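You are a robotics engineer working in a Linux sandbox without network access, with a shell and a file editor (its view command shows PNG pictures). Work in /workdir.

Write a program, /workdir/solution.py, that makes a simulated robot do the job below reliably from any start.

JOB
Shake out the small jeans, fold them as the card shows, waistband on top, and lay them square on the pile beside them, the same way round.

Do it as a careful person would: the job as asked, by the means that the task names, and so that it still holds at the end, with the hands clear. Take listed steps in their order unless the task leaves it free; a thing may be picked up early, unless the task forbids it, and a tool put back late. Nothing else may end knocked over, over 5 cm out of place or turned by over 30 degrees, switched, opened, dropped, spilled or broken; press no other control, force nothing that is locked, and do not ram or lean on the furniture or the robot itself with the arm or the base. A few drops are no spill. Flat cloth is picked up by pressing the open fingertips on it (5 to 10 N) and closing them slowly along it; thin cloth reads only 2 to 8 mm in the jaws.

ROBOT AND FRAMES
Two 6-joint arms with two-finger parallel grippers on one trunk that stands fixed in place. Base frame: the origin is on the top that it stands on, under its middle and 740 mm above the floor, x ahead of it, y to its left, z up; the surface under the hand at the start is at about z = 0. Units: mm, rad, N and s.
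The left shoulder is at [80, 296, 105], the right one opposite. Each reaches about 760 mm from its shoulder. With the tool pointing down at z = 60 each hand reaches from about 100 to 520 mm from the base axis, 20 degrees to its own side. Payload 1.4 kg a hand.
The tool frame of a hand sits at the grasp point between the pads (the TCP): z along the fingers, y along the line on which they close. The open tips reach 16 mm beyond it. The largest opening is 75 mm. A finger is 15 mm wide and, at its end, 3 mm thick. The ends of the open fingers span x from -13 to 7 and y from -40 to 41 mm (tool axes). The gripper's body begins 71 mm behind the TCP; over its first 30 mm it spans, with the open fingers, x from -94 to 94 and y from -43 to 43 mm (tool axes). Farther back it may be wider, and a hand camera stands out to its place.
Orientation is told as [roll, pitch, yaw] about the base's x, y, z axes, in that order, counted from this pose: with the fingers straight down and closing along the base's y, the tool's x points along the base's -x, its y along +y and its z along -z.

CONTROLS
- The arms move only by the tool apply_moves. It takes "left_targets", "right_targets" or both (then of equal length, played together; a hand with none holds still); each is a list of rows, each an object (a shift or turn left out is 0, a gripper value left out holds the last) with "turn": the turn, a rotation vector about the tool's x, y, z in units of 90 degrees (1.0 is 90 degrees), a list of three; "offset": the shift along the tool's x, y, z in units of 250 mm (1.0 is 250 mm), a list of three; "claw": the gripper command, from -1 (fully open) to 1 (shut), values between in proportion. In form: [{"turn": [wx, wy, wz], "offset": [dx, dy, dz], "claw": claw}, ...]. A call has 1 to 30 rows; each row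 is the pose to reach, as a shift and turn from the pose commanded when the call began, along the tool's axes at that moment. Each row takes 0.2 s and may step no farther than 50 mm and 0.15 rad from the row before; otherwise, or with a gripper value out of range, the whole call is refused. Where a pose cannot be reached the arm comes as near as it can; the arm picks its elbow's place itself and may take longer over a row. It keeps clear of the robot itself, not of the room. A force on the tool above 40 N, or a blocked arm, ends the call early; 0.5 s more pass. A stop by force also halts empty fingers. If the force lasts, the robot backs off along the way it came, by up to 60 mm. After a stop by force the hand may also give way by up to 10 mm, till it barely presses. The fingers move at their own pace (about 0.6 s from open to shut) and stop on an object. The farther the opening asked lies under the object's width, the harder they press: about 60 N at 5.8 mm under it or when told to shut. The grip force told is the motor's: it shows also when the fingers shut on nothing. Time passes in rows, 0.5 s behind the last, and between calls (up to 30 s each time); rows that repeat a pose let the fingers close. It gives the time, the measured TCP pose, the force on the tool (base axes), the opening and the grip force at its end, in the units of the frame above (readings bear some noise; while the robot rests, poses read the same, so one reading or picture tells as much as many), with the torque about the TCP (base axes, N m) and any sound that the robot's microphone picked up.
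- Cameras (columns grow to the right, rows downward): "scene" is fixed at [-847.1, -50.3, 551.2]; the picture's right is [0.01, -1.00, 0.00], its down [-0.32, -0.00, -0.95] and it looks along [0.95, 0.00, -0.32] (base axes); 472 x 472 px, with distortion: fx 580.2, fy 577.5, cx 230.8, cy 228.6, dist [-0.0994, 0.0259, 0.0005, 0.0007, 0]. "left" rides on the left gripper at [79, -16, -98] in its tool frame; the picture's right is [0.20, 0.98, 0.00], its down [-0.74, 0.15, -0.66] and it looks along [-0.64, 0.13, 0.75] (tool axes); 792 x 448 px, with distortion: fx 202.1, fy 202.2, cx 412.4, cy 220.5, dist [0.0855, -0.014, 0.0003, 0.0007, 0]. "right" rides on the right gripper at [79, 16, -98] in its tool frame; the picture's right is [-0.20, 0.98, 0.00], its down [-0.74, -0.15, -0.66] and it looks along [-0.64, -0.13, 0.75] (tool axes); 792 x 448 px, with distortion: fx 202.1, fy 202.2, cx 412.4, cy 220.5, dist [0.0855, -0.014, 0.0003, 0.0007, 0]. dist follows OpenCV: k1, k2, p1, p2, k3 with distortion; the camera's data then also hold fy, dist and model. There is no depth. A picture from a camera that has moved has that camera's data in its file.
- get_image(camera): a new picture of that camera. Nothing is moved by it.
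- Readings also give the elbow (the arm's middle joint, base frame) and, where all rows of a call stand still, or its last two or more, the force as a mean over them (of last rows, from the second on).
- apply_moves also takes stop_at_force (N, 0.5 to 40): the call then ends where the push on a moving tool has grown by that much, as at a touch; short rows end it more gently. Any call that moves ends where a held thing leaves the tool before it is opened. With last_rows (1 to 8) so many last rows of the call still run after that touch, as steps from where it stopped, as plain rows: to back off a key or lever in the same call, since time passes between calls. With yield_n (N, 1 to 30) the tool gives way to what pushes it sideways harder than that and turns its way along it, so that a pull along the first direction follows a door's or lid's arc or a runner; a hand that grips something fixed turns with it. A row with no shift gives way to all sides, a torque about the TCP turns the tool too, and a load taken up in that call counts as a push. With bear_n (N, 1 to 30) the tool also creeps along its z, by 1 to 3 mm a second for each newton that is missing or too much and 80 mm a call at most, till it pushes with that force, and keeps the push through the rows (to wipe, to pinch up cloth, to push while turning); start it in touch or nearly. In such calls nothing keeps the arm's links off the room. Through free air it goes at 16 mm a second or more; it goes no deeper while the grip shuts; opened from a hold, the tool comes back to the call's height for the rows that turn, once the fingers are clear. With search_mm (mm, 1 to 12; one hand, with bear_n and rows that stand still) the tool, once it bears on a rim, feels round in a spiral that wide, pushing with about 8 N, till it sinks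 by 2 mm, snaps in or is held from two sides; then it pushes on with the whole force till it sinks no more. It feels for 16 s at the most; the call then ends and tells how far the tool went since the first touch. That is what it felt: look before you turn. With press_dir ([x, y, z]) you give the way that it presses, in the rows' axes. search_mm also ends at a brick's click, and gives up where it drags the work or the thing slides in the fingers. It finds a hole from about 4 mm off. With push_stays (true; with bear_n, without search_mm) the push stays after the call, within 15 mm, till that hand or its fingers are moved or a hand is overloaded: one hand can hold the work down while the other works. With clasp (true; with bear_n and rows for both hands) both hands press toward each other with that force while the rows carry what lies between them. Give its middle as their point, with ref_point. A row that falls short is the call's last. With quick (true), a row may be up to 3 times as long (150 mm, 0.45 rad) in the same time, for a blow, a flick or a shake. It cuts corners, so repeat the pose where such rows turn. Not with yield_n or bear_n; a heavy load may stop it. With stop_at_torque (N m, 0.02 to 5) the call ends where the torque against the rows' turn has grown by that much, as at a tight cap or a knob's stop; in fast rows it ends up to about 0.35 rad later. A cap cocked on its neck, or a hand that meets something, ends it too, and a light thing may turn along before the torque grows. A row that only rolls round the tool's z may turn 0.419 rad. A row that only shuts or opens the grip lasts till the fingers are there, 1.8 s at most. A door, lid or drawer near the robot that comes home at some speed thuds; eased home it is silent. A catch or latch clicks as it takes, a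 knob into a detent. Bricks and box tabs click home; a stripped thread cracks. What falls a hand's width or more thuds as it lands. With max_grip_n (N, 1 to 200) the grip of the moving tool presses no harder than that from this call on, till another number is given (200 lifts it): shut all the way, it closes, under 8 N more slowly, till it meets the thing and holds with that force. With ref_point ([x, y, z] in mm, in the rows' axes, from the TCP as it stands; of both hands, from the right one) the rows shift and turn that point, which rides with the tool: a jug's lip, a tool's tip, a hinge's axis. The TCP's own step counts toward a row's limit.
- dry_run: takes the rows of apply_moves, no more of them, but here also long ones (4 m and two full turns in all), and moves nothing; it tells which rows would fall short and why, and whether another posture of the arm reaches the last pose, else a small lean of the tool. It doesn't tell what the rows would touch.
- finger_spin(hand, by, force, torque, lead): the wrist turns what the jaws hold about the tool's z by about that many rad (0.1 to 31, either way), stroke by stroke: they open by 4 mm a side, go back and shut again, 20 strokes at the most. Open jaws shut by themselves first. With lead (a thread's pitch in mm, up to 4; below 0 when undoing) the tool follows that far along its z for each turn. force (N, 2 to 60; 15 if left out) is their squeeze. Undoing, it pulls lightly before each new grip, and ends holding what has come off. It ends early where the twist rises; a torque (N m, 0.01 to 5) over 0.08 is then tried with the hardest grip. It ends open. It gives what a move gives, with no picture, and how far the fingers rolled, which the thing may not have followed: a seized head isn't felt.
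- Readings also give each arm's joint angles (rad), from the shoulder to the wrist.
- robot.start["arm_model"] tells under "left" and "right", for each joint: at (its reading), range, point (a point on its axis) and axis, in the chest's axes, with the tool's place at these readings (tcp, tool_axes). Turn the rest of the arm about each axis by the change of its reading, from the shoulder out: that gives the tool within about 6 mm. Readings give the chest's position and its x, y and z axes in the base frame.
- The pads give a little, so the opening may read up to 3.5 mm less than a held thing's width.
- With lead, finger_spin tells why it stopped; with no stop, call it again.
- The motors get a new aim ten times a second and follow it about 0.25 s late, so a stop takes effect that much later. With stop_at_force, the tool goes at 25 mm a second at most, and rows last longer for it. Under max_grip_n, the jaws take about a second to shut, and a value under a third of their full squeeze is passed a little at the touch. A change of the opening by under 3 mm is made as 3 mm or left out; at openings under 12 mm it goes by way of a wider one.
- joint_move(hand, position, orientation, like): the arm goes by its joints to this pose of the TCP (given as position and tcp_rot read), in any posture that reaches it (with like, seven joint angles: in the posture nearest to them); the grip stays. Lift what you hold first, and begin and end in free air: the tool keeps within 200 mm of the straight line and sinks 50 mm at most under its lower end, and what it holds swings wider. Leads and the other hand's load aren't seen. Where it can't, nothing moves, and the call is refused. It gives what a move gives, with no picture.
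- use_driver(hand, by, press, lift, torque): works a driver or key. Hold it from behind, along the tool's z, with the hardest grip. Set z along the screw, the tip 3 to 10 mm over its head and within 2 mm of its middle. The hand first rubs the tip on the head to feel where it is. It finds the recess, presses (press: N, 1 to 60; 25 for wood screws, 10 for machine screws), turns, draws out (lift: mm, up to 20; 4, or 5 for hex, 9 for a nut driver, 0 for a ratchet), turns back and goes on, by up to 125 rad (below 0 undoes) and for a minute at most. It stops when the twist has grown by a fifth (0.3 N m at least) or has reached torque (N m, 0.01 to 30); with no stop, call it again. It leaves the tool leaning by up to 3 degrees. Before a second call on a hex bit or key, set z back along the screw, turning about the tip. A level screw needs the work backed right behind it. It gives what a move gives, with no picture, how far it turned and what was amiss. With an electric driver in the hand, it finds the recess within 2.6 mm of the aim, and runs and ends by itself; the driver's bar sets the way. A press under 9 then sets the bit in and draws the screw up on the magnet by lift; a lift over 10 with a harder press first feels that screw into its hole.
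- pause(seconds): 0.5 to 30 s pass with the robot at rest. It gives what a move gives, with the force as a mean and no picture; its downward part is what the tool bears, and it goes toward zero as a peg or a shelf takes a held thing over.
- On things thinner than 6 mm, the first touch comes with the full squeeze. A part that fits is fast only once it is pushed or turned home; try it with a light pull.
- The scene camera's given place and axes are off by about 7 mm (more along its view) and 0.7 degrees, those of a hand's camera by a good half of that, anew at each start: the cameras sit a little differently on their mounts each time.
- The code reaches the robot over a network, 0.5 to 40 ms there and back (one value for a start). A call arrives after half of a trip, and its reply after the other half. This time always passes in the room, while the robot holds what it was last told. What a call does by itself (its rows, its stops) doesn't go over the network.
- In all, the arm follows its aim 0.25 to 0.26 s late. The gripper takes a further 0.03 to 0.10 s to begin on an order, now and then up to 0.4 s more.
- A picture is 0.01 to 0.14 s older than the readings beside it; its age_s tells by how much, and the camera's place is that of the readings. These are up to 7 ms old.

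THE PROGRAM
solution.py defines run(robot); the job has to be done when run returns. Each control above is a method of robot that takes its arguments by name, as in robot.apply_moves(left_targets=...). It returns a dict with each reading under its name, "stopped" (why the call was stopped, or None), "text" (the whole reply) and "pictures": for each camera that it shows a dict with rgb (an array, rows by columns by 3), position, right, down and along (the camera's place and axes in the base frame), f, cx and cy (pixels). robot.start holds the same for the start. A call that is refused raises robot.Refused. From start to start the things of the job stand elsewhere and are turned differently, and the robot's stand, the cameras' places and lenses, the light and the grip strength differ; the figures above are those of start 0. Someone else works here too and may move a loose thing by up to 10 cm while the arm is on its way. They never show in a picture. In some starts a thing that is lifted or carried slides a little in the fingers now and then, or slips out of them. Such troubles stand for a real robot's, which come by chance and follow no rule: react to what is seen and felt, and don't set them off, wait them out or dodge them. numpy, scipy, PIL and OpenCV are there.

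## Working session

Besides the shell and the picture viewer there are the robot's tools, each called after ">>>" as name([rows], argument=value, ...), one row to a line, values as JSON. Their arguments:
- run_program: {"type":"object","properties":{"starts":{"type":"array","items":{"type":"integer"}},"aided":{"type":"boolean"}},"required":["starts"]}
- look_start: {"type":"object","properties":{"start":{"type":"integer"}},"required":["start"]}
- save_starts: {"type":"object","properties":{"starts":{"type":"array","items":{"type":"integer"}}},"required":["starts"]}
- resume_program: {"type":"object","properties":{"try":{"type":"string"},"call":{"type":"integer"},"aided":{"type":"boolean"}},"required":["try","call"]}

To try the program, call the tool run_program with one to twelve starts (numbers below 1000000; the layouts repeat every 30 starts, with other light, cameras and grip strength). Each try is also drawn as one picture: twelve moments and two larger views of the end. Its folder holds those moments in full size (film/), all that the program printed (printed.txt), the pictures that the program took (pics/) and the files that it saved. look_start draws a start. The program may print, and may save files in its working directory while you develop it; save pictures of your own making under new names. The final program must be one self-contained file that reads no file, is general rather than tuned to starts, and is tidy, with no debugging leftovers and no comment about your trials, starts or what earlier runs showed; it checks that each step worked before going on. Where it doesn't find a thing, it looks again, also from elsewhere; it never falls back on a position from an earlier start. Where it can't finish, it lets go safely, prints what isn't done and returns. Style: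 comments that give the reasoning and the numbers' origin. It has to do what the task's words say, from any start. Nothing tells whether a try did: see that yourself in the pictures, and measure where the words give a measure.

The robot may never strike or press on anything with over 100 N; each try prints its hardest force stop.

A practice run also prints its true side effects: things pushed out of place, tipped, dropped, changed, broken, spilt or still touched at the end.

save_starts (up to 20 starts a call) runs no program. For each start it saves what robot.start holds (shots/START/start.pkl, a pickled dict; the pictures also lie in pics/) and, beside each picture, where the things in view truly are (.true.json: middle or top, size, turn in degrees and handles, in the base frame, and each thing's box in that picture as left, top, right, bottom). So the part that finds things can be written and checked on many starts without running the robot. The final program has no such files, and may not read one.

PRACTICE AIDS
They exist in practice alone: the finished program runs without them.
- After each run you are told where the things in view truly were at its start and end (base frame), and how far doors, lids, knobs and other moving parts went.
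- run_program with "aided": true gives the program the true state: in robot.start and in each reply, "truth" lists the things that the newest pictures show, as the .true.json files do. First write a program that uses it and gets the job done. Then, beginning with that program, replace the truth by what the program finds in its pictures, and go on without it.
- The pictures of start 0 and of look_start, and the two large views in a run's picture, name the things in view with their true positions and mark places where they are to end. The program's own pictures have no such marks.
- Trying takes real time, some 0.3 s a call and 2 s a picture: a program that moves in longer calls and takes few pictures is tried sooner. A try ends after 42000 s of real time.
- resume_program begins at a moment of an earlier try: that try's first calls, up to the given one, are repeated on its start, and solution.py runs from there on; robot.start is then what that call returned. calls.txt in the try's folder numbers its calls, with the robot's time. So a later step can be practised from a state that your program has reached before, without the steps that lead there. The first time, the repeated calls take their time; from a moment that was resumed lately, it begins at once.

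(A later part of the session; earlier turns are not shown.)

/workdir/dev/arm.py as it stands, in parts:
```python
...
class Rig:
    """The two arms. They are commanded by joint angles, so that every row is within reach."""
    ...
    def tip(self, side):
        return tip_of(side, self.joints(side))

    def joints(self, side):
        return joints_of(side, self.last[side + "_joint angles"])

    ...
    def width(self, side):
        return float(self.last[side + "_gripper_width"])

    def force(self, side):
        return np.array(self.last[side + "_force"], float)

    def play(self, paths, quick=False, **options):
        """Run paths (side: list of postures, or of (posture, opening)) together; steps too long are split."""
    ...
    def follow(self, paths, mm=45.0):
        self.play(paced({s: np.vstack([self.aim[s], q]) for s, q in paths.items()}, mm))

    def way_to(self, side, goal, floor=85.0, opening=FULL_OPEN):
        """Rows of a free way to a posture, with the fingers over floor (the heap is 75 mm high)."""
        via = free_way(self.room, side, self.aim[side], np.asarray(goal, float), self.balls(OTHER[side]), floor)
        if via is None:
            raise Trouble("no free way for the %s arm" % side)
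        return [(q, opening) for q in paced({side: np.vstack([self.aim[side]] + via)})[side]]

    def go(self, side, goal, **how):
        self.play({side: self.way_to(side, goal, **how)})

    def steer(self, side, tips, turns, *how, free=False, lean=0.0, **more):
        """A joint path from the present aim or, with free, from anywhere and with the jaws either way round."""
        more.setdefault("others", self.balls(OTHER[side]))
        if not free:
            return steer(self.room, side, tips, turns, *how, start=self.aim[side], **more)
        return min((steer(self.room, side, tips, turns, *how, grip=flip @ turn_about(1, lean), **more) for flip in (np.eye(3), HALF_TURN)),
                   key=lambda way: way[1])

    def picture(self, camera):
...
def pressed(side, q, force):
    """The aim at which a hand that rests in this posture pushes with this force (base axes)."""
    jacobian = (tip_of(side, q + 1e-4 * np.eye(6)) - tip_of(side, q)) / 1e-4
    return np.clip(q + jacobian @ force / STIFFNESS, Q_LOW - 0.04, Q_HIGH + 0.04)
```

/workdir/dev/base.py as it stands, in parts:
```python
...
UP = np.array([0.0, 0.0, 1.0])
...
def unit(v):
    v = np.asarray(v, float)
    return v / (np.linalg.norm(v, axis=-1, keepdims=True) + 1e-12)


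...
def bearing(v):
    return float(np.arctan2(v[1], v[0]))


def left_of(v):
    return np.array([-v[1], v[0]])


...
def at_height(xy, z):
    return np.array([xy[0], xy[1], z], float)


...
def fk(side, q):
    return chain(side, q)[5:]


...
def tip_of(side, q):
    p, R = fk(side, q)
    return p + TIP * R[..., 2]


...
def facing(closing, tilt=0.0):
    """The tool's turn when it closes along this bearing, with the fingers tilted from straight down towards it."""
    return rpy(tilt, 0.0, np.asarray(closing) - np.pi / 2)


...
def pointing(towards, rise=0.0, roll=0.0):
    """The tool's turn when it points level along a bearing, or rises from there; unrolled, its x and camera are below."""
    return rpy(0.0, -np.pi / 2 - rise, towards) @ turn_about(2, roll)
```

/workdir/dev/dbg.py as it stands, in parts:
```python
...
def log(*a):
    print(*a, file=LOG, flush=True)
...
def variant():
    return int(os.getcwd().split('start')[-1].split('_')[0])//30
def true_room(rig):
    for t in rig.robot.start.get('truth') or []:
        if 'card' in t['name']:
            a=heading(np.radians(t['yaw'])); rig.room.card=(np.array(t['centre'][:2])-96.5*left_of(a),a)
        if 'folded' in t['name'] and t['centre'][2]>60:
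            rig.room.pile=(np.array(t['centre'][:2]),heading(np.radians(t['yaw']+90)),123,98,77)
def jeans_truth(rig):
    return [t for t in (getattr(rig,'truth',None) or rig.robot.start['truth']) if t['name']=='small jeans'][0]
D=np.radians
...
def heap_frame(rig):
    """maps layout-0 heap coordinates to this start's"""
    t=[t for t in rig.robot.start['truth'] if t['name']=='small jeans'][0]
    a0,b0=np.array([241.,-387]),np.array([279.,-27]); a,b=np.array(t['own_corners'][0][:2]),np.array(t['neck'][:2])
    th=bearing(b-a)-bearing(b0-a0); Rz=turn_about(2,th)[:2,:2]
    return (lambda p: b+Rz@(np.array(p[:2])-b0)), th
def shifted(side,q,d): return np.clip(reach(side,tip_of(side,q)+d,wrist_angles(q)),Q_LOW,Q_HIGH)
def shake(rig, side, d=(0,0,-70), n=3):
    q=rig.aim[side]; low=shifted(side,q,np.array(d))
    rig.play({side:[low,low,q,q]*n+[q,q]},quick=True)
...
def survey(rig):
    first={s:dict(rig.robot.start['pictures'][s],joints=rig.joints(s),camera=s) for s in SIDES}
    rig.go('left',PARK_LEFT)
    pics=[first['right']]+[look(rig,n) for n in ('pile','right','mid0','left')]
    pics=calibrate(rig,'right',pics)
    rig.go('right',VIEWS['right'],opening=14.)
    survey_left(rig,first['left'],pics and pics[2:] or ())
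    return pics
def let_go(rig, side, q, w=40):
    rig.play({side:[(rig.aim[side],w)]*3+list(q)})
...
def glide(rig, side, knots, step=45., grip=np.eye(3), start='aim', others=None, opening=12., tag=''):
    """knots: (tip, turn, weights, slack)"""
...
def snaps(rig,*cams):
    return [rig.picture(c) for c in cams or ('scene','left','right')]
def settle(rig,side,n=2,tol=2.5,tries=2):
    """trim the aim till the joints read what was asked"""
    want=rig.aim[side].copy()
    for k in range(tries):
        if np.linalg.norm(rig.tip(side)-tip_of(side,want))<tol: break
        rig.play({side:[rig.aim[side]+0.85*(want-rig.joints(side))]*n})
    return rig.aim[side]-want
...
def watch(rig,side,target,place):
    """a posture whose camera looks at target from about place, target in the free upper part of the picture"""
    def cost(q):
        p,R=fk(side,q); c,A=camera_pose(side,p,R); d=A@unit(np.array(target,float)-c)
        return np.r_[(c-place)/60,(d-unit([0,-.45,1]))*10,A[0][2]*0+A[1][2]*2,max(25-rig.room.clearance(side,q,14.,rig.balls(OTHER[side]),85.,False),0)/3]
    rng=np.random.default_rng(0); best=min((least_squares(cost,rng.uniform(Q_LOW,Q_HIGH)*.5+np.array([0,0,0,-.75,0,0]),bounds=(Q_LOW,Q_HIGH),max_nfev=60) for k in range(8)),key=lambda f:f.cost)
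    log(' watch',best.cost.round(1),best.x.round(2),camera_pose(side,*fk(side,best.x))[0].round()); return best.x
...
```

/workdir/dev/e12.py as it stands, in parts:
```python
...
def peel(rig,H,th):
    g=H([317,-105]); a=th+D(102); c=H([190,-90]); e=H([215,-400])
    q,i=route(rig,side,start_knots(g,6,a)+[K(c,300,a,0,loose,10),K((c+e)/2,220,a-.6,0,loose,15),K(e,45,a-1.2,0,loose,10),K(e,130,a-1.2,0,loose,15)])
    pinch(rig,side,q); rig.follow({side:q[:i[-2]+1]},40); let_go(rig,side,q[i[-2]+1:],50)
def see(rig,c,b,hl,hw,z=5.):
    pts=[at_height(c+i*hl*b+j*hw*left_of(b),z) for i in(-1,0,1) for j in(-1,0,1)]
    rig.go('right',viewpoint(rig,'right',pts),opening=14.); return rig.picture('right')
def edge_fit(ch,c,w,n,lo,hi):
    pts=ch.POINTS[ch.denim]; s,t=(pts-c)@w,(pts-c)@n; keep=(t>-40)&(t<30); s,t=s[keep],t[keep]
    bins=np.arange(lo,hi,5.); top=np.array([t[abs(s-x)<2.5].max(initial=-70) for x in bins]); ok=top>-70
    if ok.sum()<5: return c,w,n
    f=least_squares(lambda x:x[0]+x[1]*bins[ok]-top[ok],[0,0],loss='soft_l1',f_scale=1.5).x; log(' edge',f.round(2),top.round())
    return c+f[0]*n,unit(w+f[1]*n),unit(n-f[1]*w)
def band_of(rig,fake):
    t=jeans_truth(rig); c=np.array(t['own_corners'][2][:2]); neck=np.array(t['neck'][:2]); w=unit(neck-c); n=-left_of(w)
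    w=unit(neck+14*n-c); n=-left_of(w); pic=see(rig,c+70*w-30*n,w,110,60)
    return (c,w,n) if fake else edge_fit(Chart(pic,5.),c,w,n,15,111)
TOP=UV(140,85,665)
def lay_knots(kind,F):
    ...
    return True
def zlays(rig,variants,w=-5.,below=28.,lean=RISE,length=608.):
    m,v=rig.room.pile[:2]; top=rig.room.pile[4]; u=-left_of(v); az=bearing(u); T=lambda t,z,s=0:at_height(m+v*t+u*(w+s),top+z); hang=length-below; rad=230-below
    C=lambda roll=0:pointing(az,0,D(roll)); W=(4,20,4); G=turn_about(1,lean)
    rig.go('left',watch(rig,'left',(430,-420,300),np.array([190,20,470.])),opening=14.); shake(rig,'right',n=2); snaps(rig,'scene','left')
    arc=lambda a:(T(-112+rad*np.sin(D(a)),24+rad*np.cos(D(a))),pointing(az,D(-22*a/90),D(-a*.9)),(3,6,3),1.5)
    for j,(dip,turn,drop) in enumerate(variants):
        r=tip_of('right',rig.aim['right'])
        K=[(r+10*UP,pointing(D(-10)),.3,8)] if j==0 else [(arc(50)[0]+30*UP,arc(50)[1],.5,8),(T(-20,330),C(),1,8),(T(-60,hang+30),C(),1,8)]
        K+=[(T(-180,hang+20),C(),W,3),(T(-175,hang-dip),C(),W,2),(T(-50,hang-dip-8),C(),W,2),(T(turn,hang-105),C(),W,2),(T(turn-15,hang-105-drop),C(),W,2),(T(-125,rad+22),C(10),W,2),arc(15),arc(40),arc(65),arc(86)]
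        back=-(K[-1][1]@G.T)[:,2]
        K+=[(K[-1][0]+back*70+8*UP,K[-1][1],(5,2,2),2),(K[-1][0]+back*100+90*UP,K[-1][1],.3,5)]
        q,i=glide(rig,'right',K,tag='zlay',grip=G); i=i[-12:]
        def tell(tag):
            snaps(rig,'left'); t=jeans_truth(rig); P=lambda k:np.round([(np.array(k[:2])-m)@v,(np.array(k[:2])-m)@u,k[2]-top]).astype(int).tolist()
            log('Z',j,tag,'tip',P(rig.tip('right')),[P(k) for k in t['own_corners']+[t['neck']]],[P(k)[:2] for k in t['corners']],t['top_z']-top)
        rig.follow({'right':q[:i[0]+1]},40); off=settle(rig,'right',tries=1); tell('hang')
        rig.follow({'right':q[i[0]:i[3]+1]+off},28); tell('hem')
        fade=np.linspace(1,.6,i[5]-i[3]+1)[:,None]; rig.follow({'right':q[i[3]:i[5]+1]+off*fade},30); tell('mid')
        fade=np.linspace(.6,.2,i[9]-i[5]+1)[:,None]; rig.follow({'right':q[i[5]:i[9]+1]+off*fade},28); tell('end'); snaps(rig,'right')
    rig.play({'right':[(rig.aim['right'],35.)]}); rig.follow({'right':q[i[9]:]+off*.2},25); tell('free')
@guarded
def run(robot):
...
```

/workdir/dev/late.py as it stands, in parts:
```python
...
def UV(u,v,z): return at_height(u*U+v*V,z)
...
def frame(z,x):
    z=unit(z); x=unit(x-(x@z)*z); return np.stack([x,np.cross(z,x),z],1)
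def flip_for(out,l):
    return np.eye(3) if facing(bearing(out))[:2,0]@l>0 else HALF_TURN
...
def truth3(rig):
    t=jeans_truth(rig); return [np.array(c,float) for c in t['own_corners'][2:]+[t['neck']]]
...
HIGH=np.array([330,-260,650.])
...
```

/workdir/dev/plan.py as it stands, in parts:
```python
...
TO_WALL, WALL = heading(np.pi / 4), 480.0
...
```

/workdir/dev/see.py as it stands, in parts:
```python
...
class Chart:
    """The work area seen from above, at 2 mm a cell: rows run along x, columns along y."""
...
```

```bash
cd /workdir; python3 - <<'E'
s=open('dev/e12.py').read()
a=s[:s.index('TOP=UV(140')]; z=s[s.index('def zlays'):s.index('@guarded')]
open('dev/mid.py','w').write(a+z+'''
def nip(rig,side,edge,out,d,thick,h,rest,W0,F,force=6.,push=0.,cap=15.,tag='nip'):
    """inner fingertip presses d inside the edge on cloth this thick; the outer one lies h lower"""
    az=bearing(out); I=at_height(edge-d*out,thick); end=1.4*thick
    def at(w):
        R=facing(az,-min(np.arcsin(min(1,h/w)),D(cap))); return I+R[:,1]*w/2,R@F
    p,R=at(W0); pe,Re=at(end)
    q,i=glide(rig,side,[(p+85*UP,R,(4,1,1),4),(p+40*UP,R,20,1),(p,R,60,1),(pe,Re,30,1),(pe+45*UP,Re,5,2)]+rest,start=None,tag=tag)
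    ws=np.arange(W0,0,-8.)[1:]; poses=[at(W0)]+[at(max(w+3,end)) for w in ws]
    qs,_=steer(rig.room,side,[a[0] for a in poses],[a[1] for a in poses],100,.5,q[i[2]],None,12.); c,qs=qs[0],qs[1:]
    rig.play({side:rig.way_to(side,q[0],opening=W0,floor=70)+[q[i[1]]]+[shifted(side,c,22*UP)]*2})
    off=settle(rig,side,tol=2.)
    rig.play({side:[shifted(side,c,10*UP)+off,c+off,pressed(side,c+off,-(force-1)*UP)]})
    tilt=lambda:np.degrees(np.arcsin(-fk(side,rig.joints(side))[1][2,1]*np.sign(fk(side,rig.joints(side))[1][:2,1]@out))).round(1)
    err=lambda a:np.round([(e:=rig.tip(side)-tip_of(side,a))[:2]@out,e[:2]@left_of(out),e[2]],1)
    log('  contact err',err(c),'tilt',tilt(),'F',rig.force(side)); rig.picture(side)
    J=lambda k,a:pressed(side,shifted(side,a,fk(side,a)[1][:,0]*0.7*(-1)**k)+off,at_height(-out*push*force,-force))
    rows=[(J(k,a),w) for k,(a,w) in enumerate(zip(qs,ws))]+[(J(len(qs),qs[-1]),0.),J(len(qs)+1,qs[-1])]
    try: rig.play({side:rows})
    except Trouble as e:
        log('  trouble',e); rig.play({side:[(rows[-2][0],0.),rows[-1]]})
    log('HELD',tag,rig.width(side),'err',err(qs[-1]),'tilt',tilt()); rig.picture(side)
    return q[i[3]:],[k-i[3] for k in i[5:]]
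def corner_fit(ch,c,w,n):
    pts=ch.POINTS[ch.denim]; s,t=(pts-c)@w,(pts-c)@n; s=s[(t>-15)&(t<-4)&(abs(s)<30)]
    return c+w*np.percentile(s,2) if len(s)>10 else c
def uvz(k): return np.round([k[:2]@U,k[:2]@V,k[2]]).astype(int).tolist()
''')
open('dev/e13.py','w').write('''
def A_(u,v,z,az,rise,w=(3,1,1),sl=6,roll=90): return (UV(u,v,z),pointing(D(az),D(rise),D(roll)),w,sl)
TOP=A_(140,85,670,50,10,2)
def lay_knots(kind,sg):
    e=45-sg
    if kind==0: return [A_(200,80,480,35,-10,.5,12),A_(340,55,310,25,-40,.5,10),A_(445,-20,205,40,-50),A_(452,45,160,45,-70),A_(452,100,95,e,-85),A_(450,135,22,e,-92,(10,2,2),3)]
    if kind==1: return [A_(200,80,450,35,-15,.5,12),A_(330,45,250,25,-45,.5,10),A_(455,-35,130,45,-45),A_(455,45,130,45,-70),A_(452,105,85,e,-85),A_(450,135,22,e,-92,(10,2,2),3)]
    if kind==2: return [A_(200,80,480,35,-10,.5,12),A_(360,40,310,15,-35,.5,10),A_(485,-65,200,35,-45),A_(475,25,165,45,-65),A_(450,95,95,e,-85),A_(425,135,22,e,-92,(10,2,2),3)]
    if kind==3: return [A_(200,100,480,35,-10,.5,12),A_(320,125,330,25,-50,.5,10),A_(430,130,200,45,-85),A_(445,50,160,45,-70),A_(450,-20,90,45,-55),A_(450,-75,22,45+sg,-50,(10,2,2),3)]
def take_corner(rig,c,w,n,sg,d,h,s=12.):
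    out=-w*np.cos(D(sg))+n*np.sin(D(sg)); g=at_height(c,0); az=bearing(w); T=TOP[0]
    rest=[(g*.75+T*.25+10*UP,pointing(az,D(-65),D(90)),.4,10),(g*.35+T*.65+20*UP,pointing((az+D(50))/2,D(-15),D(90)),.4,12),TOP]
    return nip(rig,side,c-s*n+d*np.tan(D(sg))*n*.5,out,d,4.,h,rest,d+24,flip_for(out,-n),tag='B')
def spread(rig,kinds,sg,fake):
    for j,kind in enumerate(kinds):
        if j:
            qq,_=glide(rig,side,[A_(420,90,140,45,-75,.5,8),A_(290,100,400,35,-20,.5,12),TOP],tag='up'); rig.follow({side:qq})
        shake(rig,side,n=2 if j==0 else 1); snaps(rig,'left'); B,A,N=truth3(rig); r=rig.tip(side); log('HANG',[uvz(k-r) for k in (B,A,N)],rig.width(side))
        qq,ii=glide(rig,side,[TOP]+lay_knots(kind,sg),tag='lay')
        rig.follow({side:qq[:ii[3]+1]},42); snaps(rig,'left'); log('WALL',[uvz(k) for k in [rig.tip(side)]+truth3(rig)]); rig.follow({side:qq[ii[3]:]},32); snaps(rig,'left','right')
        B,A,N=truth3(rig); log('LAY',kind,np.linalg.norm(A-B).round(),[uvz(k) for k in (rig.tip(side),B,A,N)],jeans_truth(rig).get('lies_open'))
        if j and kind<3 and (np.linalg.norm(A-B)>203 or fake): return True
def fold_back(rig,A,b,sg,bite,s):
    g=tip_of(side,rig.aim[side]); l=left_of(b); e=A+s*l+bite*b; M=lambda k,z:at_height(g[:2]+(e-g[:2])*k,z); az=bearing(b); firm=(8,.3,.3); C=lambda k,tilt:pointing(az+D(sg)*(2*k-1),D(tilt-90),D(90))
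    q,i=glide(rig,side,[(M(.2,80),C(.2,0),firm,5),(M(.55,95),C(.5,15),firm,5),(M(.9,55),C(.9,30),firm,4),(M(1,30),C(1,35),(20,2,2),2),(M(1,16),C(1,35),(20,2,2),2),
        (M(1,30)-at_height(12*b,0),C(1,35),5,2),(M(1,55)-at_height(40*b,0),C(1,35),3,3),(M(1,110)-at_height(45*b,0),C(1,25),1,5)],tag='back')
    rig.follow({side:q[:i[3]+1]},30); off=settle(rig,side,tries=1); rig.play({side:[q[i[4]]+off]*2}); snaps(rig,'right'); log('OVER',[uvz(k) for k in [rig.tip(side)]+truth3(rig)],'aim',uvz(M(1,16)))
    rig.play({side:[(q[i[4]]+off,20.),(q[i[5]]+off,38.),(q[i[5]]+off,38.)]+list(q[i[5]+1:])})
def corners(rig,c,b,l,h,push,d=32.,s=38.,skew=D(30)):
    out=-b*np.cos(skew)+l*np.sin(skew); g=at_height(c+s*l+d*b,0); az=D(-10)
    rest=[(g+150*UP+at_height(l*30,0),frame(at_height(b*.3-l*.5,-1),at_height(l,-.3)),.5,8),((g+HIGH)/2+30*UP,pointing(az,D(-10)),.5,12),(HIGH,pointing(az,RISE),3,5)]
    return nip(rig,side,c+s*l-.3*s*b,out,d,8.,h,rest,d+24,flip_for(out,l),push=push,cap=25.,tag='both')[0]
@guarded
def run(robot):
    rig = Rig(robot); true_room(rig); N=variant()%12; fake='fake' in os.getcwd()
    survey(rig); H,th=heap_frame(rig)
    peel(rig,H,th)
    rig.go('left',watch(rig,'left',(300,-230,150),np.array([230,200,430.])),opening=14.)
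    for k in range(3):
        c,w,n=band_of(rig,fake)
        if not fake: c=corner_fit(rig.chart,c,w,n)
        sg=(0,20)[(N//4+k)%2]; d=(22,30)[N//2%2]; h=(0,2.5)[N%2]; log('TRY',sg,d,h,c.round(),truth3(rig)[0])
        q,i=take_corner(rig,c,w,n,sg,d,h)
        if rig.width(side)>1.5: break
        let_go(rig,side,q[1:2])
    else: return
    rig.follow({side:q})
    if not spread(rig,[(N+k)%4 for k in range(5)],sg,fake): return
    B,A,neck=truth3(rig)
    if fake: A,B=UV(450,-80,0),UV(450,150,0)
    b=unit((B-A)[:2]); fold_back(rig,A[:2],b,sg,12.,12.)
    see(rig,A[:2]+50*b+50*left_of(b),b,110,110); B,A,neck=truth3(rig); log('HALVED',((B-A)[:2]@b).round(),((B-A)[:2]@left_of(b)).round(),[uvz(k) for k in (B,A,neck)])
    if fake: A=B=UV(450,-80,0)
    q=corners(rig,(A if (A-B)[:2]@b>0 else B)[:2],b,left_of(b),(6,8.5)[N//2%2],(0,.6)[N%2]); rig.follow({side:q})
    Z=[(35,110,45),(15,110,45),(35,95,70)]; zlays(rig,[Z[N%3],Z[(N+1)%3]])
    m,v=rig.room.pile[:2]; see(rig,m,v,150,125,100.); snaps(rig,'scene'); log('END',jeans_truth(rig))
''')
s=open('dev/mid.py').read().replace("return (c,w,n) if fake else edge_fit(Chart(pic,5.),c,w,n,15,111)","rig.chart=Chart(pic,8.); return (c,w,n) if fake else edge_fit(rig.chart,c,w,n,12,85)")
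open('dev/mid.py','w').write(s)
E
cat > dev/dry.sh <<'E'
#!/bin/bash
# dry.sh s1 s2 : kinematic dry runs, plan lines to tmp/fN.txt
cd /workdir; for s in "$@"; do (python3 dev/fake.py $s; grep -v "move t\|pic \|^Z \|HANG\|WALL\|LAY\|contact\|HELD" tmp/fake_start$s/log.txt | cut -c1-${C:-260} > tmp/f$s.txt; grep "move t" tmp/fake_start$s/log.txt | tail -1 >> tmp/f$s.txt) & done; wait
E
chmod +x dev/dry.sh; bash dev/mk.sh base.py plan.py arm.py vis.py see.py view.py cal.py dbg.py late.py mid.py e13.py; dev/dry.sh 190 78; cat tmp/f190.txt; grep "plan lay\|plan B\|Trace" tmp/f78.txt
```

```text
calibration right 480 0.01 [-0. -0.  0. -0.  0. -0.] [0. 0. 0.] [ 0.  0. -0.] [-0. -0.  0. -0.  0.  0.]
calibration left 150 0.02 [-0. -0. -0.  0. -0. -0.] [-0. -0. -0.] [ 0. -0. -0.] [ 0. -0. -0. -0. -0.  0.]
 plan 6.1 tip err [0, 0, 0, 0, 6, 0, 0] x err [0, 0, 2, 29, 29, 1, 9] tilt [0, 0, 1, 31, 9, -6, -3]
  hover err [-0. -0. -0.] dq [ 0. -0.  0. -0. -0. -0.]
 watch 0.0 [-1.28 -0.75  0.32 -0.61 -0.19  2.  ] [229. 187. 429.]
 view [ 0.5  -0.25  0.61 -1.04 -0.25  1.56] [4.09] [247. -44. 255.]
TRY 20 30 0 [ 284. -173.] [ 284. -173.    8.]
 plan B right 2.2 tip err [0, 0, 0, 0, 0, 0, 0, 0] axes err [[3, 1, 3], [0, 0, 0], [0, 0, 0], [0, 0, 0], [1, 2, 2], [5, 3, 5], [9, 8, 11], [14, 6, 15]]
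 plan lay right 4.8 tip err [0, 0, 0, 0, 0, 0, 0] axes err [[14, 6, 15], [24, 9, 26], [15, 8, 14], [8, 14, 15], [4, 4, 3], [5, 5, 5], [1, 2, 2]]
 plan up right 2.3 tip err [0, 0, 0] axes err [[14, 13, 7], [4, 8, 8], [13, 7, 15]]
 plan lay right 3.3 tip err [0, 0, 0, 0, 0, 0, 0] axes err [[11, 6, 13], [13, 10, 16], [6, 5, 3], [3, 16, 16], [1, 2, 2], [5, 6, 7], [2, 8, 8]]
 plan up right 4.3 tip err [0, 0, 0] axes err [[22, 33, 26], [7, 7, 8], [13, 6, 14]]
 plan lay right 3.8 tip err [0, 0, 0, 0, 0, 0, 0] axes err [[13, 6, 15], [23, 9, 25], [9, 6, 9], [6, 12, 13], [3, 3, 2], [4, 4, 4], [1, 2, 2]]
 plan back right 1.9 tip err [0, 0, 0, 0, 0, 0, 0, 0] axes err [[0, 6, 6], [1, 1, 1], [1, 7, 7], [1, 6, 6], [0, 2, 2], [0, 1, 1], [1, 3, 3], [4, 3, 5]]
OVER [[438, -68, 16], [323, 78, 8], [208, 51, 2], [243, 129, 3]] aim [438, -68, 16]
 view [-0.55 -0.08  0.25 -0.48 -0.67  1.08] [3.8] [ 322. -304.  320.]
HALVED 28.0 -115.0 [[323, 78, 8], [208, 51, 2], [243, 129, 3]]
 plan both right 3.3 tip err [0, 0, 0, 0, 0, 0, 0, 0] axes err [[2, 3, 4], [0, 0, 0], [0, 0, 0], [0, 2, 2], [3, 2, 3], [3, 3, 3], [9, 6, 10], [3, 2, 3]]
 watch 0.0 [-0.67 -0.03 -0.24 -0.95  0.68 -1.39] [190.  20. 470.]
 plan zlay right 4.8 tip err [0, 0, 0, 0, 0, 0, 0, 0, 0, 0, 0, 0, 0] axes err [[0, 5, 5], [5, 1, 5], [2, 1, 3], [1, 0, 1], [2, 2, 3], [0, 1, 1], [4, 3, 4], [2, 2, 2], [0, 1, 1], [2, 2, 2], [8, 7, 5], [3, 3, 3], [5, 8, 7]]
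 plan zlay right 5.8 tip err [0, 0, 0, 0, 0, 0, 0, 0, 0, 0, 0, 0, 0, 0, 0] axes err [[11, 10, 5], [9, 6, 7], [11, 4, 12], [4, 2, 5], [1, 2, 2], [2, 0, 2], [2, 2, 3], [1, 1, 1], [4, 3, 4], [2, 2, 2], [0, 1, 1], [2, 2, 2], [8, 7, 5], [3, 3, 3], [5, 8, 7]]
 view [-0.49  0.26 -0.87 -0.26 -0.52  1.07] [3.42] [ 373. -315.  467.]
END {'name': 'small jeans', 'centre': [197.0, -152.0, 19.0], 'corners': [[38.0, -65.0, 20.0], [236.0, -440.0, 10.0], [331.0, -395.0, 9.0], [243.0, -32.0, 30.0]], 'top_z': 74.0, 'own_corners': [[236.0, -440.0, 10.0], [295.0, -167.0, 5.0], [284.0, -173.0, 8.0], 
94 move t 155.8 wall 50 | tip [473, -381, 397] F [-0.2, -0.5, -0.1] w 14.0 
 plan B right 2.2 tip err [0, 0, 0, 0, 0, 0, 0, 0] axes err [[3, 2, 4], [0, 0, 0], [0, 0, 0], [0, 0, 0], [0, 2, 2], [7, 5, 6], [9, 8, 11], [14, 6, 15]]
 plan lay right 4.5 tip err [0, 0, 0, 0, 0, 0, 0] axes err [[14, 6, 15], [24, 9, 26], [15, 8, 15], [8, 13, 15], [2, 1, 2], [1, 5, 5], [1, 3, 3]]
 plan lay right 3.1 tip err [0, 0, 0, 0, 0, 0, 0] axes err [[11, 6, 13], [13, 10, 16], [6, 5, 3], [3, 16, 16], [0, 3, 3], [2, 5, 5], [1, 7, 7]]
 plan lay right 3.6 tip err [0, 0, 0, 0, 0, 0, 0] axes err [[13, 6, 15], [23, 9, 25], [9, 6, 9], [6, 12, 13], [1, 1, 0], [1, 4, 4], [0, 3, 3]]
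```

>>> run_program(starts=[8,42,78,112,144,175,190,210,248,282,318,352], aided=true)

```text
start 8: the program ran to its end; ended at 139 s after 73 calls; force stops 0; side effects: kid jeans is still touched; picture: runs/019_start8/film.png
truly, at the start (base frame, mm): small jeans middle [217.0, -124.0, 19.0], its own corners (two of the hem, then the upper outer ends) [[230.0, -415.0, 10.0], [313.0, -148.0, 5.0], [301.0, -153.0, 8.0], [206.0, -82.0, 2.0]], the middle of its top edge [288.0, -58.0, 3.0], 39% lying open; folded small jeans middle [529.0, -516.0, 64.0], turned -45.0 degrees; folded small jeans middle [520.0, -519.0, 39.0], turned -44.0 degrees; jeans folding card middle [588.0, -82.0, 133.0], turned -44.0 degrees; folded small jeans middle [531.0, -516.0, 13.0], turned -46.0 degrees
truly, at the end (base frame, mm): small jeans middle [242.0, -132.0, 18.0], its own corners (two of the hem, then the upper outer ends) [[124.0, -126.0, 7.0], [133.0, 75.0, 10.0], [421.0, -234.0, 28.0], [286.0, -252.0, 2.0]], the middle of its top edge [359.0, -300.0, 6.0], 34% lying open; jeans folding card middle [588.0, -82.0, 133.0], turned -44.0 degrees; folded small jeans middle [529.0, -516.0, 64.0], turned -45.0 degrees; folded small jeans middle [520.0, -519.0, 39.0], turned -44.0 degrees; folded small jeans middle [531.0, -516.0, 13.0], turned -46.0 degrees

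start 42: the program ran to its end; ended at 140 s after 73 calls; force stops 0; side effects: kid jeans is still touched; picture: runs/019_start42/film.png
truly, at the start (base frame, mm): small jeans middle [217.0, -128.0, 19.0], its own corners (two of the hem, then the upper outer ends) [[225.0, -419.0, 10.0], [312.0, -153.0, 5.0], [301.0, -158.0, 8.0], [207.0, -86.0, 2.0]], the middle of its top edge [290.0, -63.0, 3.0], 39% lying open; folded small jeans middle [529.0, -516.0, 64.0], turned -45.0 degrees; folded small jeans middle [520.0, -519.0, 39.0], turned -44.0 degrees; folded small jeans middle [531.0, -516.0, 13.0], turned -46.0 degrees; jeans folding card middle [578.0, -46.0, 133.0], turned -45.0 degrees
truly, at the end (base frame, mm): small jeans middle [236.0, -133.0, 15.0], its own corners (two of the hem, then the upper outer ends) [[121.0, -81.0, 8.0], [54.0, 13.0, 15.0], [420.0, -232.0, 36.0], [317.0, -234.0, 2.0]], the middle of its top edge [391.0, -279.0, 2.0], 40% lying open; jeans folding card middle [578.0, -46.0, 133.0], turned -45.0 degrees; folded small jeans middle [529.0, -516.0, 64.0], turned -45.0 degrees; folded small jeans middle [520.0, -519.0, 39.0], turned -44.0 degrees; folded small jeans middle [531.0, -516.0, 13.0], turned -46.0 degrees

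start 78: the program ran to its end; ended at 142 s after 73 calls; force stops 0; side effects: kid jeans is still touched; picture: runs/019_start78/film.png
truly, at the start (base frame, mm): small jeans middle [207.0, -163.0, 19.0], its own corners (two of the hem, then the upper outer ends) [[234.0, -453.0, 10.0], [304.0, -182.0, 5.0], [293.0, -188.0, 8.0], [194.0, -122.0, 2.0]], the middle of its top edge [275.0, -94.0, 3.0], 39% lying open; folded small jeans middle [494.0, -481.0, 64.0], turned -45.0 degrees; folded small jeans middle [484.0, -484.0, 39.0], turned -44.0 degrees; folded small jeans middle [495.0, -481.0, 13.0], turned -46.0 degrees; jeans folding card middle [532.0, -3.0, 133.0], turned -45.0 degrees
truly, at the end (base frame, mm): small jeans middle [232.0, -162.0, 16.0], its own corners (two of the hem, then the upper outer ends) [[128.0, -101.0, 2.0], [62.0, 31.0, 2.0], [401.0, -212.0, 44.0], [281.0, -332.0, 19.0]], the middle of its top edge [350.0, -274.0, 64.0], 40% lying open; jeans folding card middle [532.0, -3.0, 133.0], turned -45.0 degrees; folded small jeans middle [494.0, -481.0, 64.0], turned -45.0 degrees; folded small jeans middle [484.0, -484.0, 39.0], turned -44.0 degrees; folded small jeans middle [495.0, -481.0, 13.0], turned -46.0 degrees

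start 112: the program ran to its end; ended at 141 s after 72 calls; force stops 0; side effects: kid jeans is still touched; picture: runs/019_start112/film.png
truly, at the start (base frame, mm): small jeans middle [228.0, -111.0, 19.0], its own corners (two of the hem, then the upper outer ends) [[234.0, -402.0, 10.0], [323.0, -138.0, 5.0], [312.0, -142.0, 8.0], [219.0, -70.0, 2.0]], the middle of its top edge [301.0, -47.0, 3.0], 39% lying open; folded small jeans middle [494.0, -481.0, 64.0], turned -45.0 degrees; folded small jeans middle [484.0, -484.0, 39.0], turned -44.0 degrees; jeans folding card middle [532.0, -91.0, 133.0], turned -49.0 degrees; folded small jeans middle [495.0, -481.0, 13.0], turned -46.0 degrees
truly, at the end (base frame, mm): small jeans middle [219.0, -133.0, 16.0], its own corners (two of the hem, then the upper outer ends) [[120.0, -76.0, 7.0], [111.0, -30.0, 1.0], [266.0, -380.0, 34.0], [374.0, -214.0, 2.0]], the middle of its top edge [330.0, -294.0, 17.0], 43% lying open; folded small jeans middle [484.0, -484.0, 39.0], turned -44.0 degrees; folded small jeans middle [494.0, -481.0, 64.0], turned -45.0 degrees; folded small jeans middle [495.0, -481.0, 13.0], turned -46.0 degrees; jeans folding card middle [532.0, -91.0, 133.0], turned -49.0 degrees

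start 144: the program ran to its end; ended at 141 s after 74 calls; force stops 0; side effects: kid jeans is still touched; picture: runs/019_start144/film.png
truly, at the start (base frame, mm): small jeans middle [217.0, -162.0, 19.0], its own corners (two of the hem, then the upper outer ends) [[269.0, -448.0, 10.0], [316.0, -172.0, 5.0], [305.0, -179.0, 8.0], [201.0, -122.0, 2.0]], the middle of its top edge [279.0, -87.0, 3.0], 39% lying open; folded small jeans middle [494.0, -481.0, 64.0], turned -45.0 degrees; jeans folding card middle [530.0, -110.0, 133.0], turned -50.0 degrees; folded small jeans middle [484.0, -484.0, 39.0], turned -44.0 degrees; folded small jeans middle [495.0, -481.0, 13.0], turned -46.0 degrees
truly, at the end (base frame, mm): small jeans middle [221.0, -132.0, 14.0], its own corners (two of the hem, then the upper outer ends) [[116.0, -128.0, 2.0], [152.0, 77.0, 2.0], [416.0, -229.0, 20.0], [361.0, -284.0, 1.0]], the middle of its top edge [399.0, -316.0, 35.0], 40% lying open; jeans folding card middle [530.0, -110.0, 133.0], turned -50.0 degrees; folded small jeans middle [494.0, -481.0, 64.0], turned -45.0 degrees; folded small jeans middle [484.0, -484.0, 39.0], turned -44.0 degrees; folded small jeans middle [495.0, -481.0, 13.0], turned -46.0 degrees

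start 175: the program ran to its end; ended at 140 s after 73 calls; force stops 0; side effects: kid jeans is still touched; picture: runs/019_start175/film.png
truly, at the start (base frame, mm): small jeans middle [253.0, -143.0, 19.0], its own corners (two of the hem, then the upper outer ends) [[298.0, -430.0, 10.0], [351.0, -156.0, 5.0], [341.0, -162.0, 8.0], [239.0, -102.0, 2.0]], the middle of its top edge [317.0, -69.0, 3.0], 39% lying open; folded small jeans middle [494.0, -481.0, 64.0], turned -45.0 degrees; folded small jeans middle [484.0, -484.0, 39.0], turned -44.0 degrees; folded small jeans middle [495.0, -481.0, 13.0], turned -46.0 degrees; jeans folding card middle [540.0, -47.0, 133.0], turned -50.0 degrees
truly, at the end (base frame, mm): small jeans middle [212.0, -113.0, 15.0], its own corners (two of the hem, then the upper outer ends) [[116.0, -117.0, 2.0], [178.0, 81.0, 2.0], [411.0, -229.0, 23.0], [313.0, -272.0, 2.0]], the middle of its top edge [372.0, -308.0, 28.0], 39% lying open; jeans folding card middle [540.0, -47.0, 133.0], turned -50.0 degrees; folded small jeans middle [494.0, -481.0, 64.0], turned -45.0 degrees; folded small jeans middle [484.0, -484.0, 39.0], turned -44.0 degrees; folded small jeans middle [495.0, -481.0, 13.0], turned -46.0 degrees

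start 190: the program ran to its end; ended at 144 s after 74 calls; force stops 0; side effects: kid jeans is still touched; picture: runs/019_start190/film.png
truly, at the start (base frame, mm): small jeans middle [197.0, -152.0, 19.0], its own corners (two of the hem, then the upper outer ends) [[236.0, -440.0, 10.0], [295.0, -167.0, 5.0], [284.0, -173.0, 8.0], [183.0, -111.0, 2.0]], the middle of its top edge [263.0, -80.0, 3.0], 39% lying open; folded small jeans middle [494.0, -481.0, 64.0], turned -45.0 degrees; folded small jeans middle [484.0, -484.0, 39.0], turned -44.0 degrees; folded small jeans middle [495.0, -481.0, 13.0], turned -46.0 degrees; jeans folding card middle [477.0, 41.0, 133.0], turned -43.0 degrees
truly, at the end (base frame, mm): small jeans middle [237.0, -142.0, 16.0], its own corners (two of the hem, then the upper outer ends) [[144.0, -119.0, 3.0], [92.0, 41.0, 8.0], [400.0, -212.0, 30.0], [299.0, -320.0, 38.0]], the middle of its top edge [382.0, -271.0, 51.0], 36% lying open; jeans folding card middle [477.0, 41.0, 133.0], turned -43.0 degrees; folded small jeans middle [494.0, -481.0, 64.0], turned -45.0 degrees; folded small jeans middle [484.0, -484.0, 39.0], turned -44.0 degrees; folded small jeans middle [495.0, -481.0, 13.0], turned -46.0 degrees

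start 210: the program ran to its end; ended at 139 s after 73 calls; force stops 0; side effects: kid jeans is still touched; picture: runs/019_start210/film.png
truly, at the start (base frame, mm): small jeans middle [211.0, -97.0, 19.0], its own corners (two of the hem, then the upper outer ends) [[241.0, -387.0, 9.0], [308.0, -116.0, 5.0], [297.0, -121.0, 8.0], [198.0, -57.0, 2.0]], the middle of its top edge [279.0, -27.0, 3.0], 39% lying open; folded small jeans middle [459.0, -445.0, 64.0], turned -45.0 degrees; folded small jeans middle [449.0, -448.0, 39.0], turned -44.0 degrees; folded small jeans middle [460.0, -445.0, 13.0], turned -46.0 degrees; jeans folding card middle [509.0, -61.0, 133.0], turned -51.0 degrees
truly, at the end (base frame, mm): small jeans middle [233.0, -125.0, 17.0], its own corners (two of the hem, then the upper outer ends) [[126.0, -109.0, 5.0], [124.0, 77.0, 2.0], [269.0, -371.0, 37.0], [363.0, -253.0, 2.0]], the middle of its top edge [334.0, -316.0, 7.0], 38% lying open; folded small jeans middle [449.0, -448.0, 39.0], turned -44.0 degrees; folded small jeans middle [459.0, -445.0, 64.0], turned -45.0 degrees; folded small jeans middle [460.0, -445.0, 13.0], turned -46.0 degrees; jeans folding card middle [509.0, -61.0, 133.0], turned -51.0 degrees

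start 248: the program ran to its end; ended at 140 s after 73 calls; force stops 0; side effects: kid jeans is still touched; picture: runs/019_start248/film.png
truly, at the start (base frame, mm): small jeans middle [217.0, -124.0, 19.0], its own corners (two of the hem, then the upper outer ends) [[230.0, -415.0, 10.0], [313.0, -148.0, 5.0], [301.0, -153.0, 8.0], [206.0, -82.0, 2.0]], the middle of its top edge [288.0, -58.0, 3.0], 39% lying open; folded small jeans middle [529.0, -516.0, 64.0], turned -45.0 degrees; folded small jeans middle [520.0, -519.0, 39.0], turned -44.0 degrees; jeans folding card middle [588.0, -82.0, 133.0], turned -44.0 degrees; folded small jeans middle [531.0, -516.0, 13.0], turned -46.0 degrees
truly, at the end (base frame, mm): small jeans middle [247.0, -137.0, 17.0], its own corners (two of the hem, then the upper outer ends) [[144.0, -125.0, 8.0], [161.0, 87.0, 9.0], [422.0, -233.0, 34.0], [293.0, -256.0, 2.0]], the middle of its top edge [363.0, -298.0, 23.0], 34% lying open; jeans folding card middle [588.0, -82.0, 133.0], turned -44.0 degrees; folded small jeans middle [529.0, -516.0, 64.0], turned -45.0 degrees; folded small jeans middle [520.0, -519.0, 39.0], turned -44.0 degrees; folded small jeans middle [531.0, -516.0, 13.0], turned -46.0 degrees

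start 282: the program ran to its end; ended at 140 s after 73 calls; force stops 0; side effects: kid jeans is still touched; picture: runs/019_start282/film.png
truly, at the start (base frame, mm): small jeans middle [217.0, -128.0, 19.0], its own corners (two of the hem, then the upper outer ends) [[225.0, -419.0, 10.0], [312.0, -153.0, 5.0], [301.0, -158.0, 8.0], [207.0, -86.0, 2.0]], the middle of its top edge [290.0, -63.0, 3.0], 39% lying open; folded small jeans middle [529.0, -516.0, 64.0], turned -45.0 degrees; folded small jeans middle [520.0, -519.0, 39.0], turned -44.0 degrees; folded small jeans middle [531.0, -516.0, 13.0], turned -46.0 degrees; jeans folding card middle [578.0, -46.0, 133.0], turned -45.0 degrees
truly, at the end (base frame, mm): small jeans middle [224.0, -128.0, 17.0], its own corners (two of the hem, then the upper outer ends) [[120.0, -91.0, 5.0], [73.0, -11.0, 2.0], [419.0, -231.0, 30.0], [313.0, -219.0, 2.0]], the middle of its top edge [393.0, -245.0, 1.0], 41% lying open; jeans folding card middle [578.0, -46.0, 133.0], turned -45.0 degrees; folded small jeans middle [529.0, -516.0, 64.0], turned -45.0 degrees; folded small jeans middle [520.0, -519.0, 39.0], turned -44.0 degrees; folded small jeans middle [531.0, -516.0, 13.0], turned -46.0 degrees

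start 318: the program ran to its end; ended at 145 s after 75 calls; force stops 0; side effects: kid jeans is still touched; picture: runs/019_start318/film.png
truly, at the start (base frame, mm): small jeans middle [207.0, -163.0, 19.0], its own corners (two of the hem, then the upper outer ends) [[234.0, -453.0, 10.0], [304.0, -182.0, 5.0], [293.0, -188.0, 8.0], [194.0, -122.0, 2.0]], the middle of its top edge [275.0, -94.0, 3.0], 39% lying open; folded small jeans middle [494.0, -481.0, 64.0], turned -45.0 degrees; folded small jeans middle [484.0, -484.0, 39.0], turned -44.0 degrees; folded small jeans middle [495.0, -481.0, 13.0], turned -46.0 degrees; jeans folding card middle [532.0, -3.0, 133.0], turned -45.0 degrees
truly, at the end (base frame, mm): small jeans middle [233.0, -171.0, 16.0], its own corners (two of the hem, then the upper outer ends) [[115.0, -103.0, 4.0], [56.0, 28.0, 13.0], [401.0, -209.0, 41.0], [286.0, -329.0, 23.0]], the middle of its top edge [348.0, -274.0, 75.0], 43% lying open; jeans folding card middle [532.0, -3.0, 133.0], turned -45.0 degrees; folded small jeans middle [494.0, -481.0, 64.0], turned -45.0 degrees; folded small jeans middle [484.0, -484.0, 39.0], turned -44.0 degrees; folded small jeans middle [495.0, -481.0, 13.0], turned -46.0 degrees

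start 352: the program ran to its end; ended at 141 s after 74 calls; force stops 0; side effects: kid jeans is still touched; picture: runs/019_start352/film.png
truly, at the start (base frame, mm): small jeans middle [228.0, -111.0, 19.0], its own corners (two of the hem, then the upper outer ends) [[234.0, -402.0, 10.0], [323.0, -138.0, 5.0], [312.0, -142.0, 8.0], [219.0, -70.0, 2.0]], the middle of its top edge [301.0, -47.0, 3.0], 39% lying open; folded small jeans middle [494.0, -481.0, 64.0], turned -45.0 degrees; folded small jeans middle [484.0, -484.0, 39.0], turned -44.0 degrees; jeans folding card middle [532.0, -91.0, 133.0], turned -49.0 degrees; folded small jeans middle [495.0, -481.0, 13.0], turned -46.0 degrees
truly, at the end (base frame, mm): small jeans middle [243.0, -119.0, 17.0], its own corners (two of the hem, then the upper outer ends) [[126.0, -115.0, 10.0], [88.0, 73.0, 2.0], [263.0, -376.0, 36.0], [385.0, -225.0, 2.0]], the middle of its top edge [339.0, -296.0, 8.0], 38% lying open; folded small jeans middle [484.0, -484.0, 39.0], turned -44.0 degrees; folded small jeans middle [494.0, -481.0, 64.0], turned -45.0 degrees; folded small jeans middle [495.0, -481.0, 13.0], turned -46.0 degrees; jeans folding card middle [532.0, -91.0, 133.0], turned -49.0 degrees
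```

```bash
cd /workdir; for s in 8 42 78 112 144 175 190 210 248 282 318 352; do echo "== $s $(grep -h "^TRY\|HELD B" runs/019_start$s/log.txt | cut -c1-48 | tr '\n' ' ')"; python3 - $s <<'E'
import sys,re
L=[l.strip() for l in open(f'/workdir/runs/019_start{sys.argv[1]}/log.txt') if l[:4] in('HANG','WALL','LAY ')]
for h,w,l in list(zip(L[::3],L[1::3],L[2::3]))[:4]:
    H=eval(h[5:h.rindex(']')+1]); W=eval(w[5:]); Y=eval(l[l.index('['):l.rindex(']')+1])
    print(' ',l[4:11],'hangA',*H[1],'|wallA',*[W[2][k]-W[0][k]*(k<2) for k in range(3)],'|endA',*Y[2],'N',*Y[3])
E
done
```

```text
== 8 TRY 0 22 0 [ 302. -160.] [ 300. -158.   12.] HELD B 3.6 err [ 5.8 -3.2 -0.4] tilt -1.2 
  0 101.0 hangA 48 16 -186 |wallA -31 63 8 |endA 410 49 2 N 483 94 2
  1 121.0 hangA 57 -1 -187 |wallA -77 84 2 |endA 375 52 2 N 452 88 1
  2 171.0 hangA 54 6 -195 |wallA -66 14 2 |endA 415 -36 21 N 453 48 61
  3 200.0 hangA 52 -7 -196 |wallA -27 -11 2 |endA 405 114 3 N 436 27 9
== 42 TRY 0 22 2.5 [ 303. -164.] [ 301. -160.   12.] HELD B 5.5 err [ 6.7 -2.1 -2.6] tilt 13.0 
  1 125.0 hangA 44 8 -184 |wallA -84 83 2 |endA 372 54 1 N 456 80 2
  2 156.0 hangA 48 0 -180 |wallA -32 12 4 |endA 445 -21 37 N 464 81 49
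  3 195.0 hangA 53 -1 -181 |wallA -12 -12 3 |endA 426 110 3 N 448 21 15
  0 136.0 hangA 54 -2 -182 |wallA -13 19 4 |endA 433 4 6 N 488 65 49
== 78 TRY 0 30 0 [ 293. -195.] [ 293. -189.   12.] HELD B 5.0 err [ 6.  -1.  -4.2] tilt -1.5 
  2 168.0 hangA 51 9 -172 |wallA -53 6 5 |endA 429 -35 27 N 450 62 57
  3 193.0 hangA 59 6 -189 |wallA -20 -12 2 |endA 412 110 2 N 441 30 16
  0 132.0 hangA 56 1 -191 |wallA -29 28 2 |endA 415 15 2 N 485 48 35
  1 116.0 hangA 54 -2 -193 |wallA -78 96 2 |endA 375 64 2 N 457 83 1
== 112 TRY 0 30 2.5 [ 309. -150.] [ 312. -144.   12.] HELD B 5.9 err [ 6.2 -2.5  1.2] tilt 13.0 
  3 205.0 hangA 43 30 -177 |wallA -24 0 6 |endA 422 122 4 N 441 15 10
  0 143.0 hangA 58 23 -176 |wallA -18 14 7 |endA 428 -1 2 N 473 63 33
  1 125.0 hangA 61 14 -177 |wallA -70 81 2 |endA 380 47 2 N 463 71 6
  2 157.0 hangA 61 3 -182 |wallA -44 20 4 |endA 436 -23 29 N 462 71 38
== 144 TRY 20 22 0 [ 305. -186.] [ 305. -183.   12.] HELD B 4.0 err [ 5.7 -1.6  0.3] tilt -0.7 
  0 137.0 hangA 22 -42 -206 |wallA -29 24 2 |endA 408 4 4 N 483 46 31
  1 106.0 hangA 29 -36 -209 |wallA -42 64 2 |endA 409 33 2 N 472 37 13
  2 123.0 hangA 59 1 -201 |wallA -15 74 2 |endA 462 13 2 N 489 61 23
  3 176.0 hangA 44 -7 -206 |wallA 15 -15 2 |endA 444 110 2 N 479 29 20
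== 175 TRY 20 22 2.5 [ 343. -169.] [ 340. -166.   12.] HELD B 3.8 err [ 6.2 -1.4 -0.9] tilt 12.9 
  1 156.0 hangA 27 -44 -198 |wallA -100 43 2 |endA 354 11 2 N 440 34 6
  2 173.0 hangA 20 -42 -200 |wallA -56 5 3 |endA 423 -44 29 N 447 51 57
  3 150.0 hangA 27 -38 -204 |wallA 12 -46 3 |endA 441 78 2 N 480 25 36
  0 113.0 hangA 51 -22 -196 |wallA 1 38 3 |endA 443 20 2 N 494 49 32
== 190 TRY 20 30 0 [ 286. -184.] [ 284. -177.   12.] HELD B 5.1 err [ 5.5 -0.4  0.4] tilt -0.9 
  2 156.0 hangA 46 3 -188 |wallA -49 14 4 |endA 427 -23 39 N 441 75 55
  3 191.0 hangA 50 15 -181 |wallA -8 -13 3 |endA 422 117 4 N 438 21 11
  0 109.0 hangA 46 4 -185 |wallA -28 52 3 |endA 416 35 2 N 482 73 35
  1 78.0  hangA 44 0 -186 |wallA -55 123 2 |endA 392 93 2 N 470 116 4
== 210 TRY 20 30 2.5 [ 297. -129.] [ 297. -123.   12.] HELD B 6.6 err [ 6.3 -2.6 -1.8] tilt 12.9 
  3 168.0 hangA 43 -2 -187 |wallA 0 -27 7 |endA 432 90 2 N 452 13 6
  0 126.0 hangA 36 -20 -182 |wallA -21 31 7 |endA 425 16 2 N 471 62 38
  1 105.0 hangA 30 -22 -186 |wallA -55 82 2 |endA 397 49 2 N 474 68 20
  2 152.0 hangA 25 -26 -184 |wallA -44 4 6 |endA 419 -16 50 N 420 78 75
== 248 TRY 0 22 0 [ 303. -158.] [ 301. -156.   12.] HELD B 3.2 err [ 6.2 -2.3 -4.4] tilt -1.4 
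  0 149.0 hangA 44 23 -182 |wallA -40 16 3 |endA 404 0 2 N 461 47 46
  1 135.0 hangA 44 3 -192 |wallA -85 78 2 |endA 366 46 2 N 448 64 5
  2 145.0 hangA 46 16 -193 |wallA -68 52 10 |endA 410 -8 1 N 440 44 57
  3 185.0 hangA 49 -5 -193 |wallA -22 -5 2 |endA 409 98 1 N 443 25 9
== 282 TRY 0 22 2.5 [ 303. -164.] [ 301. -160.   12.] HELD B 3.4 err [ 6.8 -1.7 -2.3] tilt 12.5 
  1 115.0 hangA 48 15 -183 |wallA -78 99 2 |endA 371 67 2 N 445 107 1
  2 159.0 hangA 54 5 -185 |wallA -51 30 2 |endA 432 -25 14 N 469 57 46
  3 192.0 hangA 56 10 -192 |wallA -23 -15 2 |endA 409 106 2 N 435 19 11
  0 138.0 hangA 60 13 -192 |wallA -28 20 2 |endA 416 4 2 N 485 45 27
== 318 TRY 0 30 0 [ 296. -197.] [ 293. -189.   12.] HELD B 4.5 err [ 5.5 -1.4 -3.5] tilt -1.6 
  2 162.0 hangA 46 -3 -175 |wallA -57 28 2 |endA 426 -26 7 N 443 54 59
  3 202.0 hangA 52 -1 -193 |wallA -18 2 2 |endA 418 121 4 N 441 32 19
  0 121.0 hangA 51 3 -193 |wallA -24 42 2 |endA 419 26 2 N 484 52 41
  1 97.0  hangA 48 7 -196 |wallA -67 113 2 |endA 384 78 2 N 464 103 1
== 352 TRY 0 30 2.5 [ 310. -151.] [ 312. -144.   12.] HELD B 5.2 err [ 5.1 -1.5  1.1] tilt 13.1 
  3 168.0 hangA 49 1 -177 |wallA -11 -21 7 |endA 424 83 2 N 453 16 16
  0 138.0 hangA 50 -3 -181 |wallA -29 21 5 |endA 416 8 3 N 479 52 42
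  1 112.0 hangA 50 1 -197 |wallA -67 93 2 |endA 383 61 2 N 468 72 5
  2 166.0 hangA 46 -5 -200 |wallA -52 9 2 |endA 420 -31 38 N 450 60 63
```

```bash
cd /workdir; ls runs/019_start78/pics | grep left.png | tr '\n' ' '; f(){ ls runs/019_start$1/pics/*_left.png | sed -n "$2p"; }; python3 - <<'E'
import cv2,glob,numpy as np
rows=[]
for s in (78,42,144,318):
    fs=sorted(glob.glob(f'/workdir/runs/019_start{s}/pics/*_left.png'))[5:]
    r=[]
    for k in (0,1,2,4,5,7,8):
        im=cv2.imread(fs[k]); im=cv2.rotate(im,cv2.ROTATE_90_CLOCKWISE) if 0 else im
        r.append(im)
    rows.append(r)
cv2.imwrite('/workdir/tmp/a.png',np.vstack([rows[0][0],rows[0][2]]))
E
```

```text
000_left.png 015_left.png 018_left.png 020_left.png 023_left.png 047_left.png 050_left.png 052_left.png 057_left.png 060_left.png 062_left.png 067_left.png 070_left.png 072_left.png 077_left.png 080_left.png 082_left.png 087_left.png 089_left.png 092_left.png 
```

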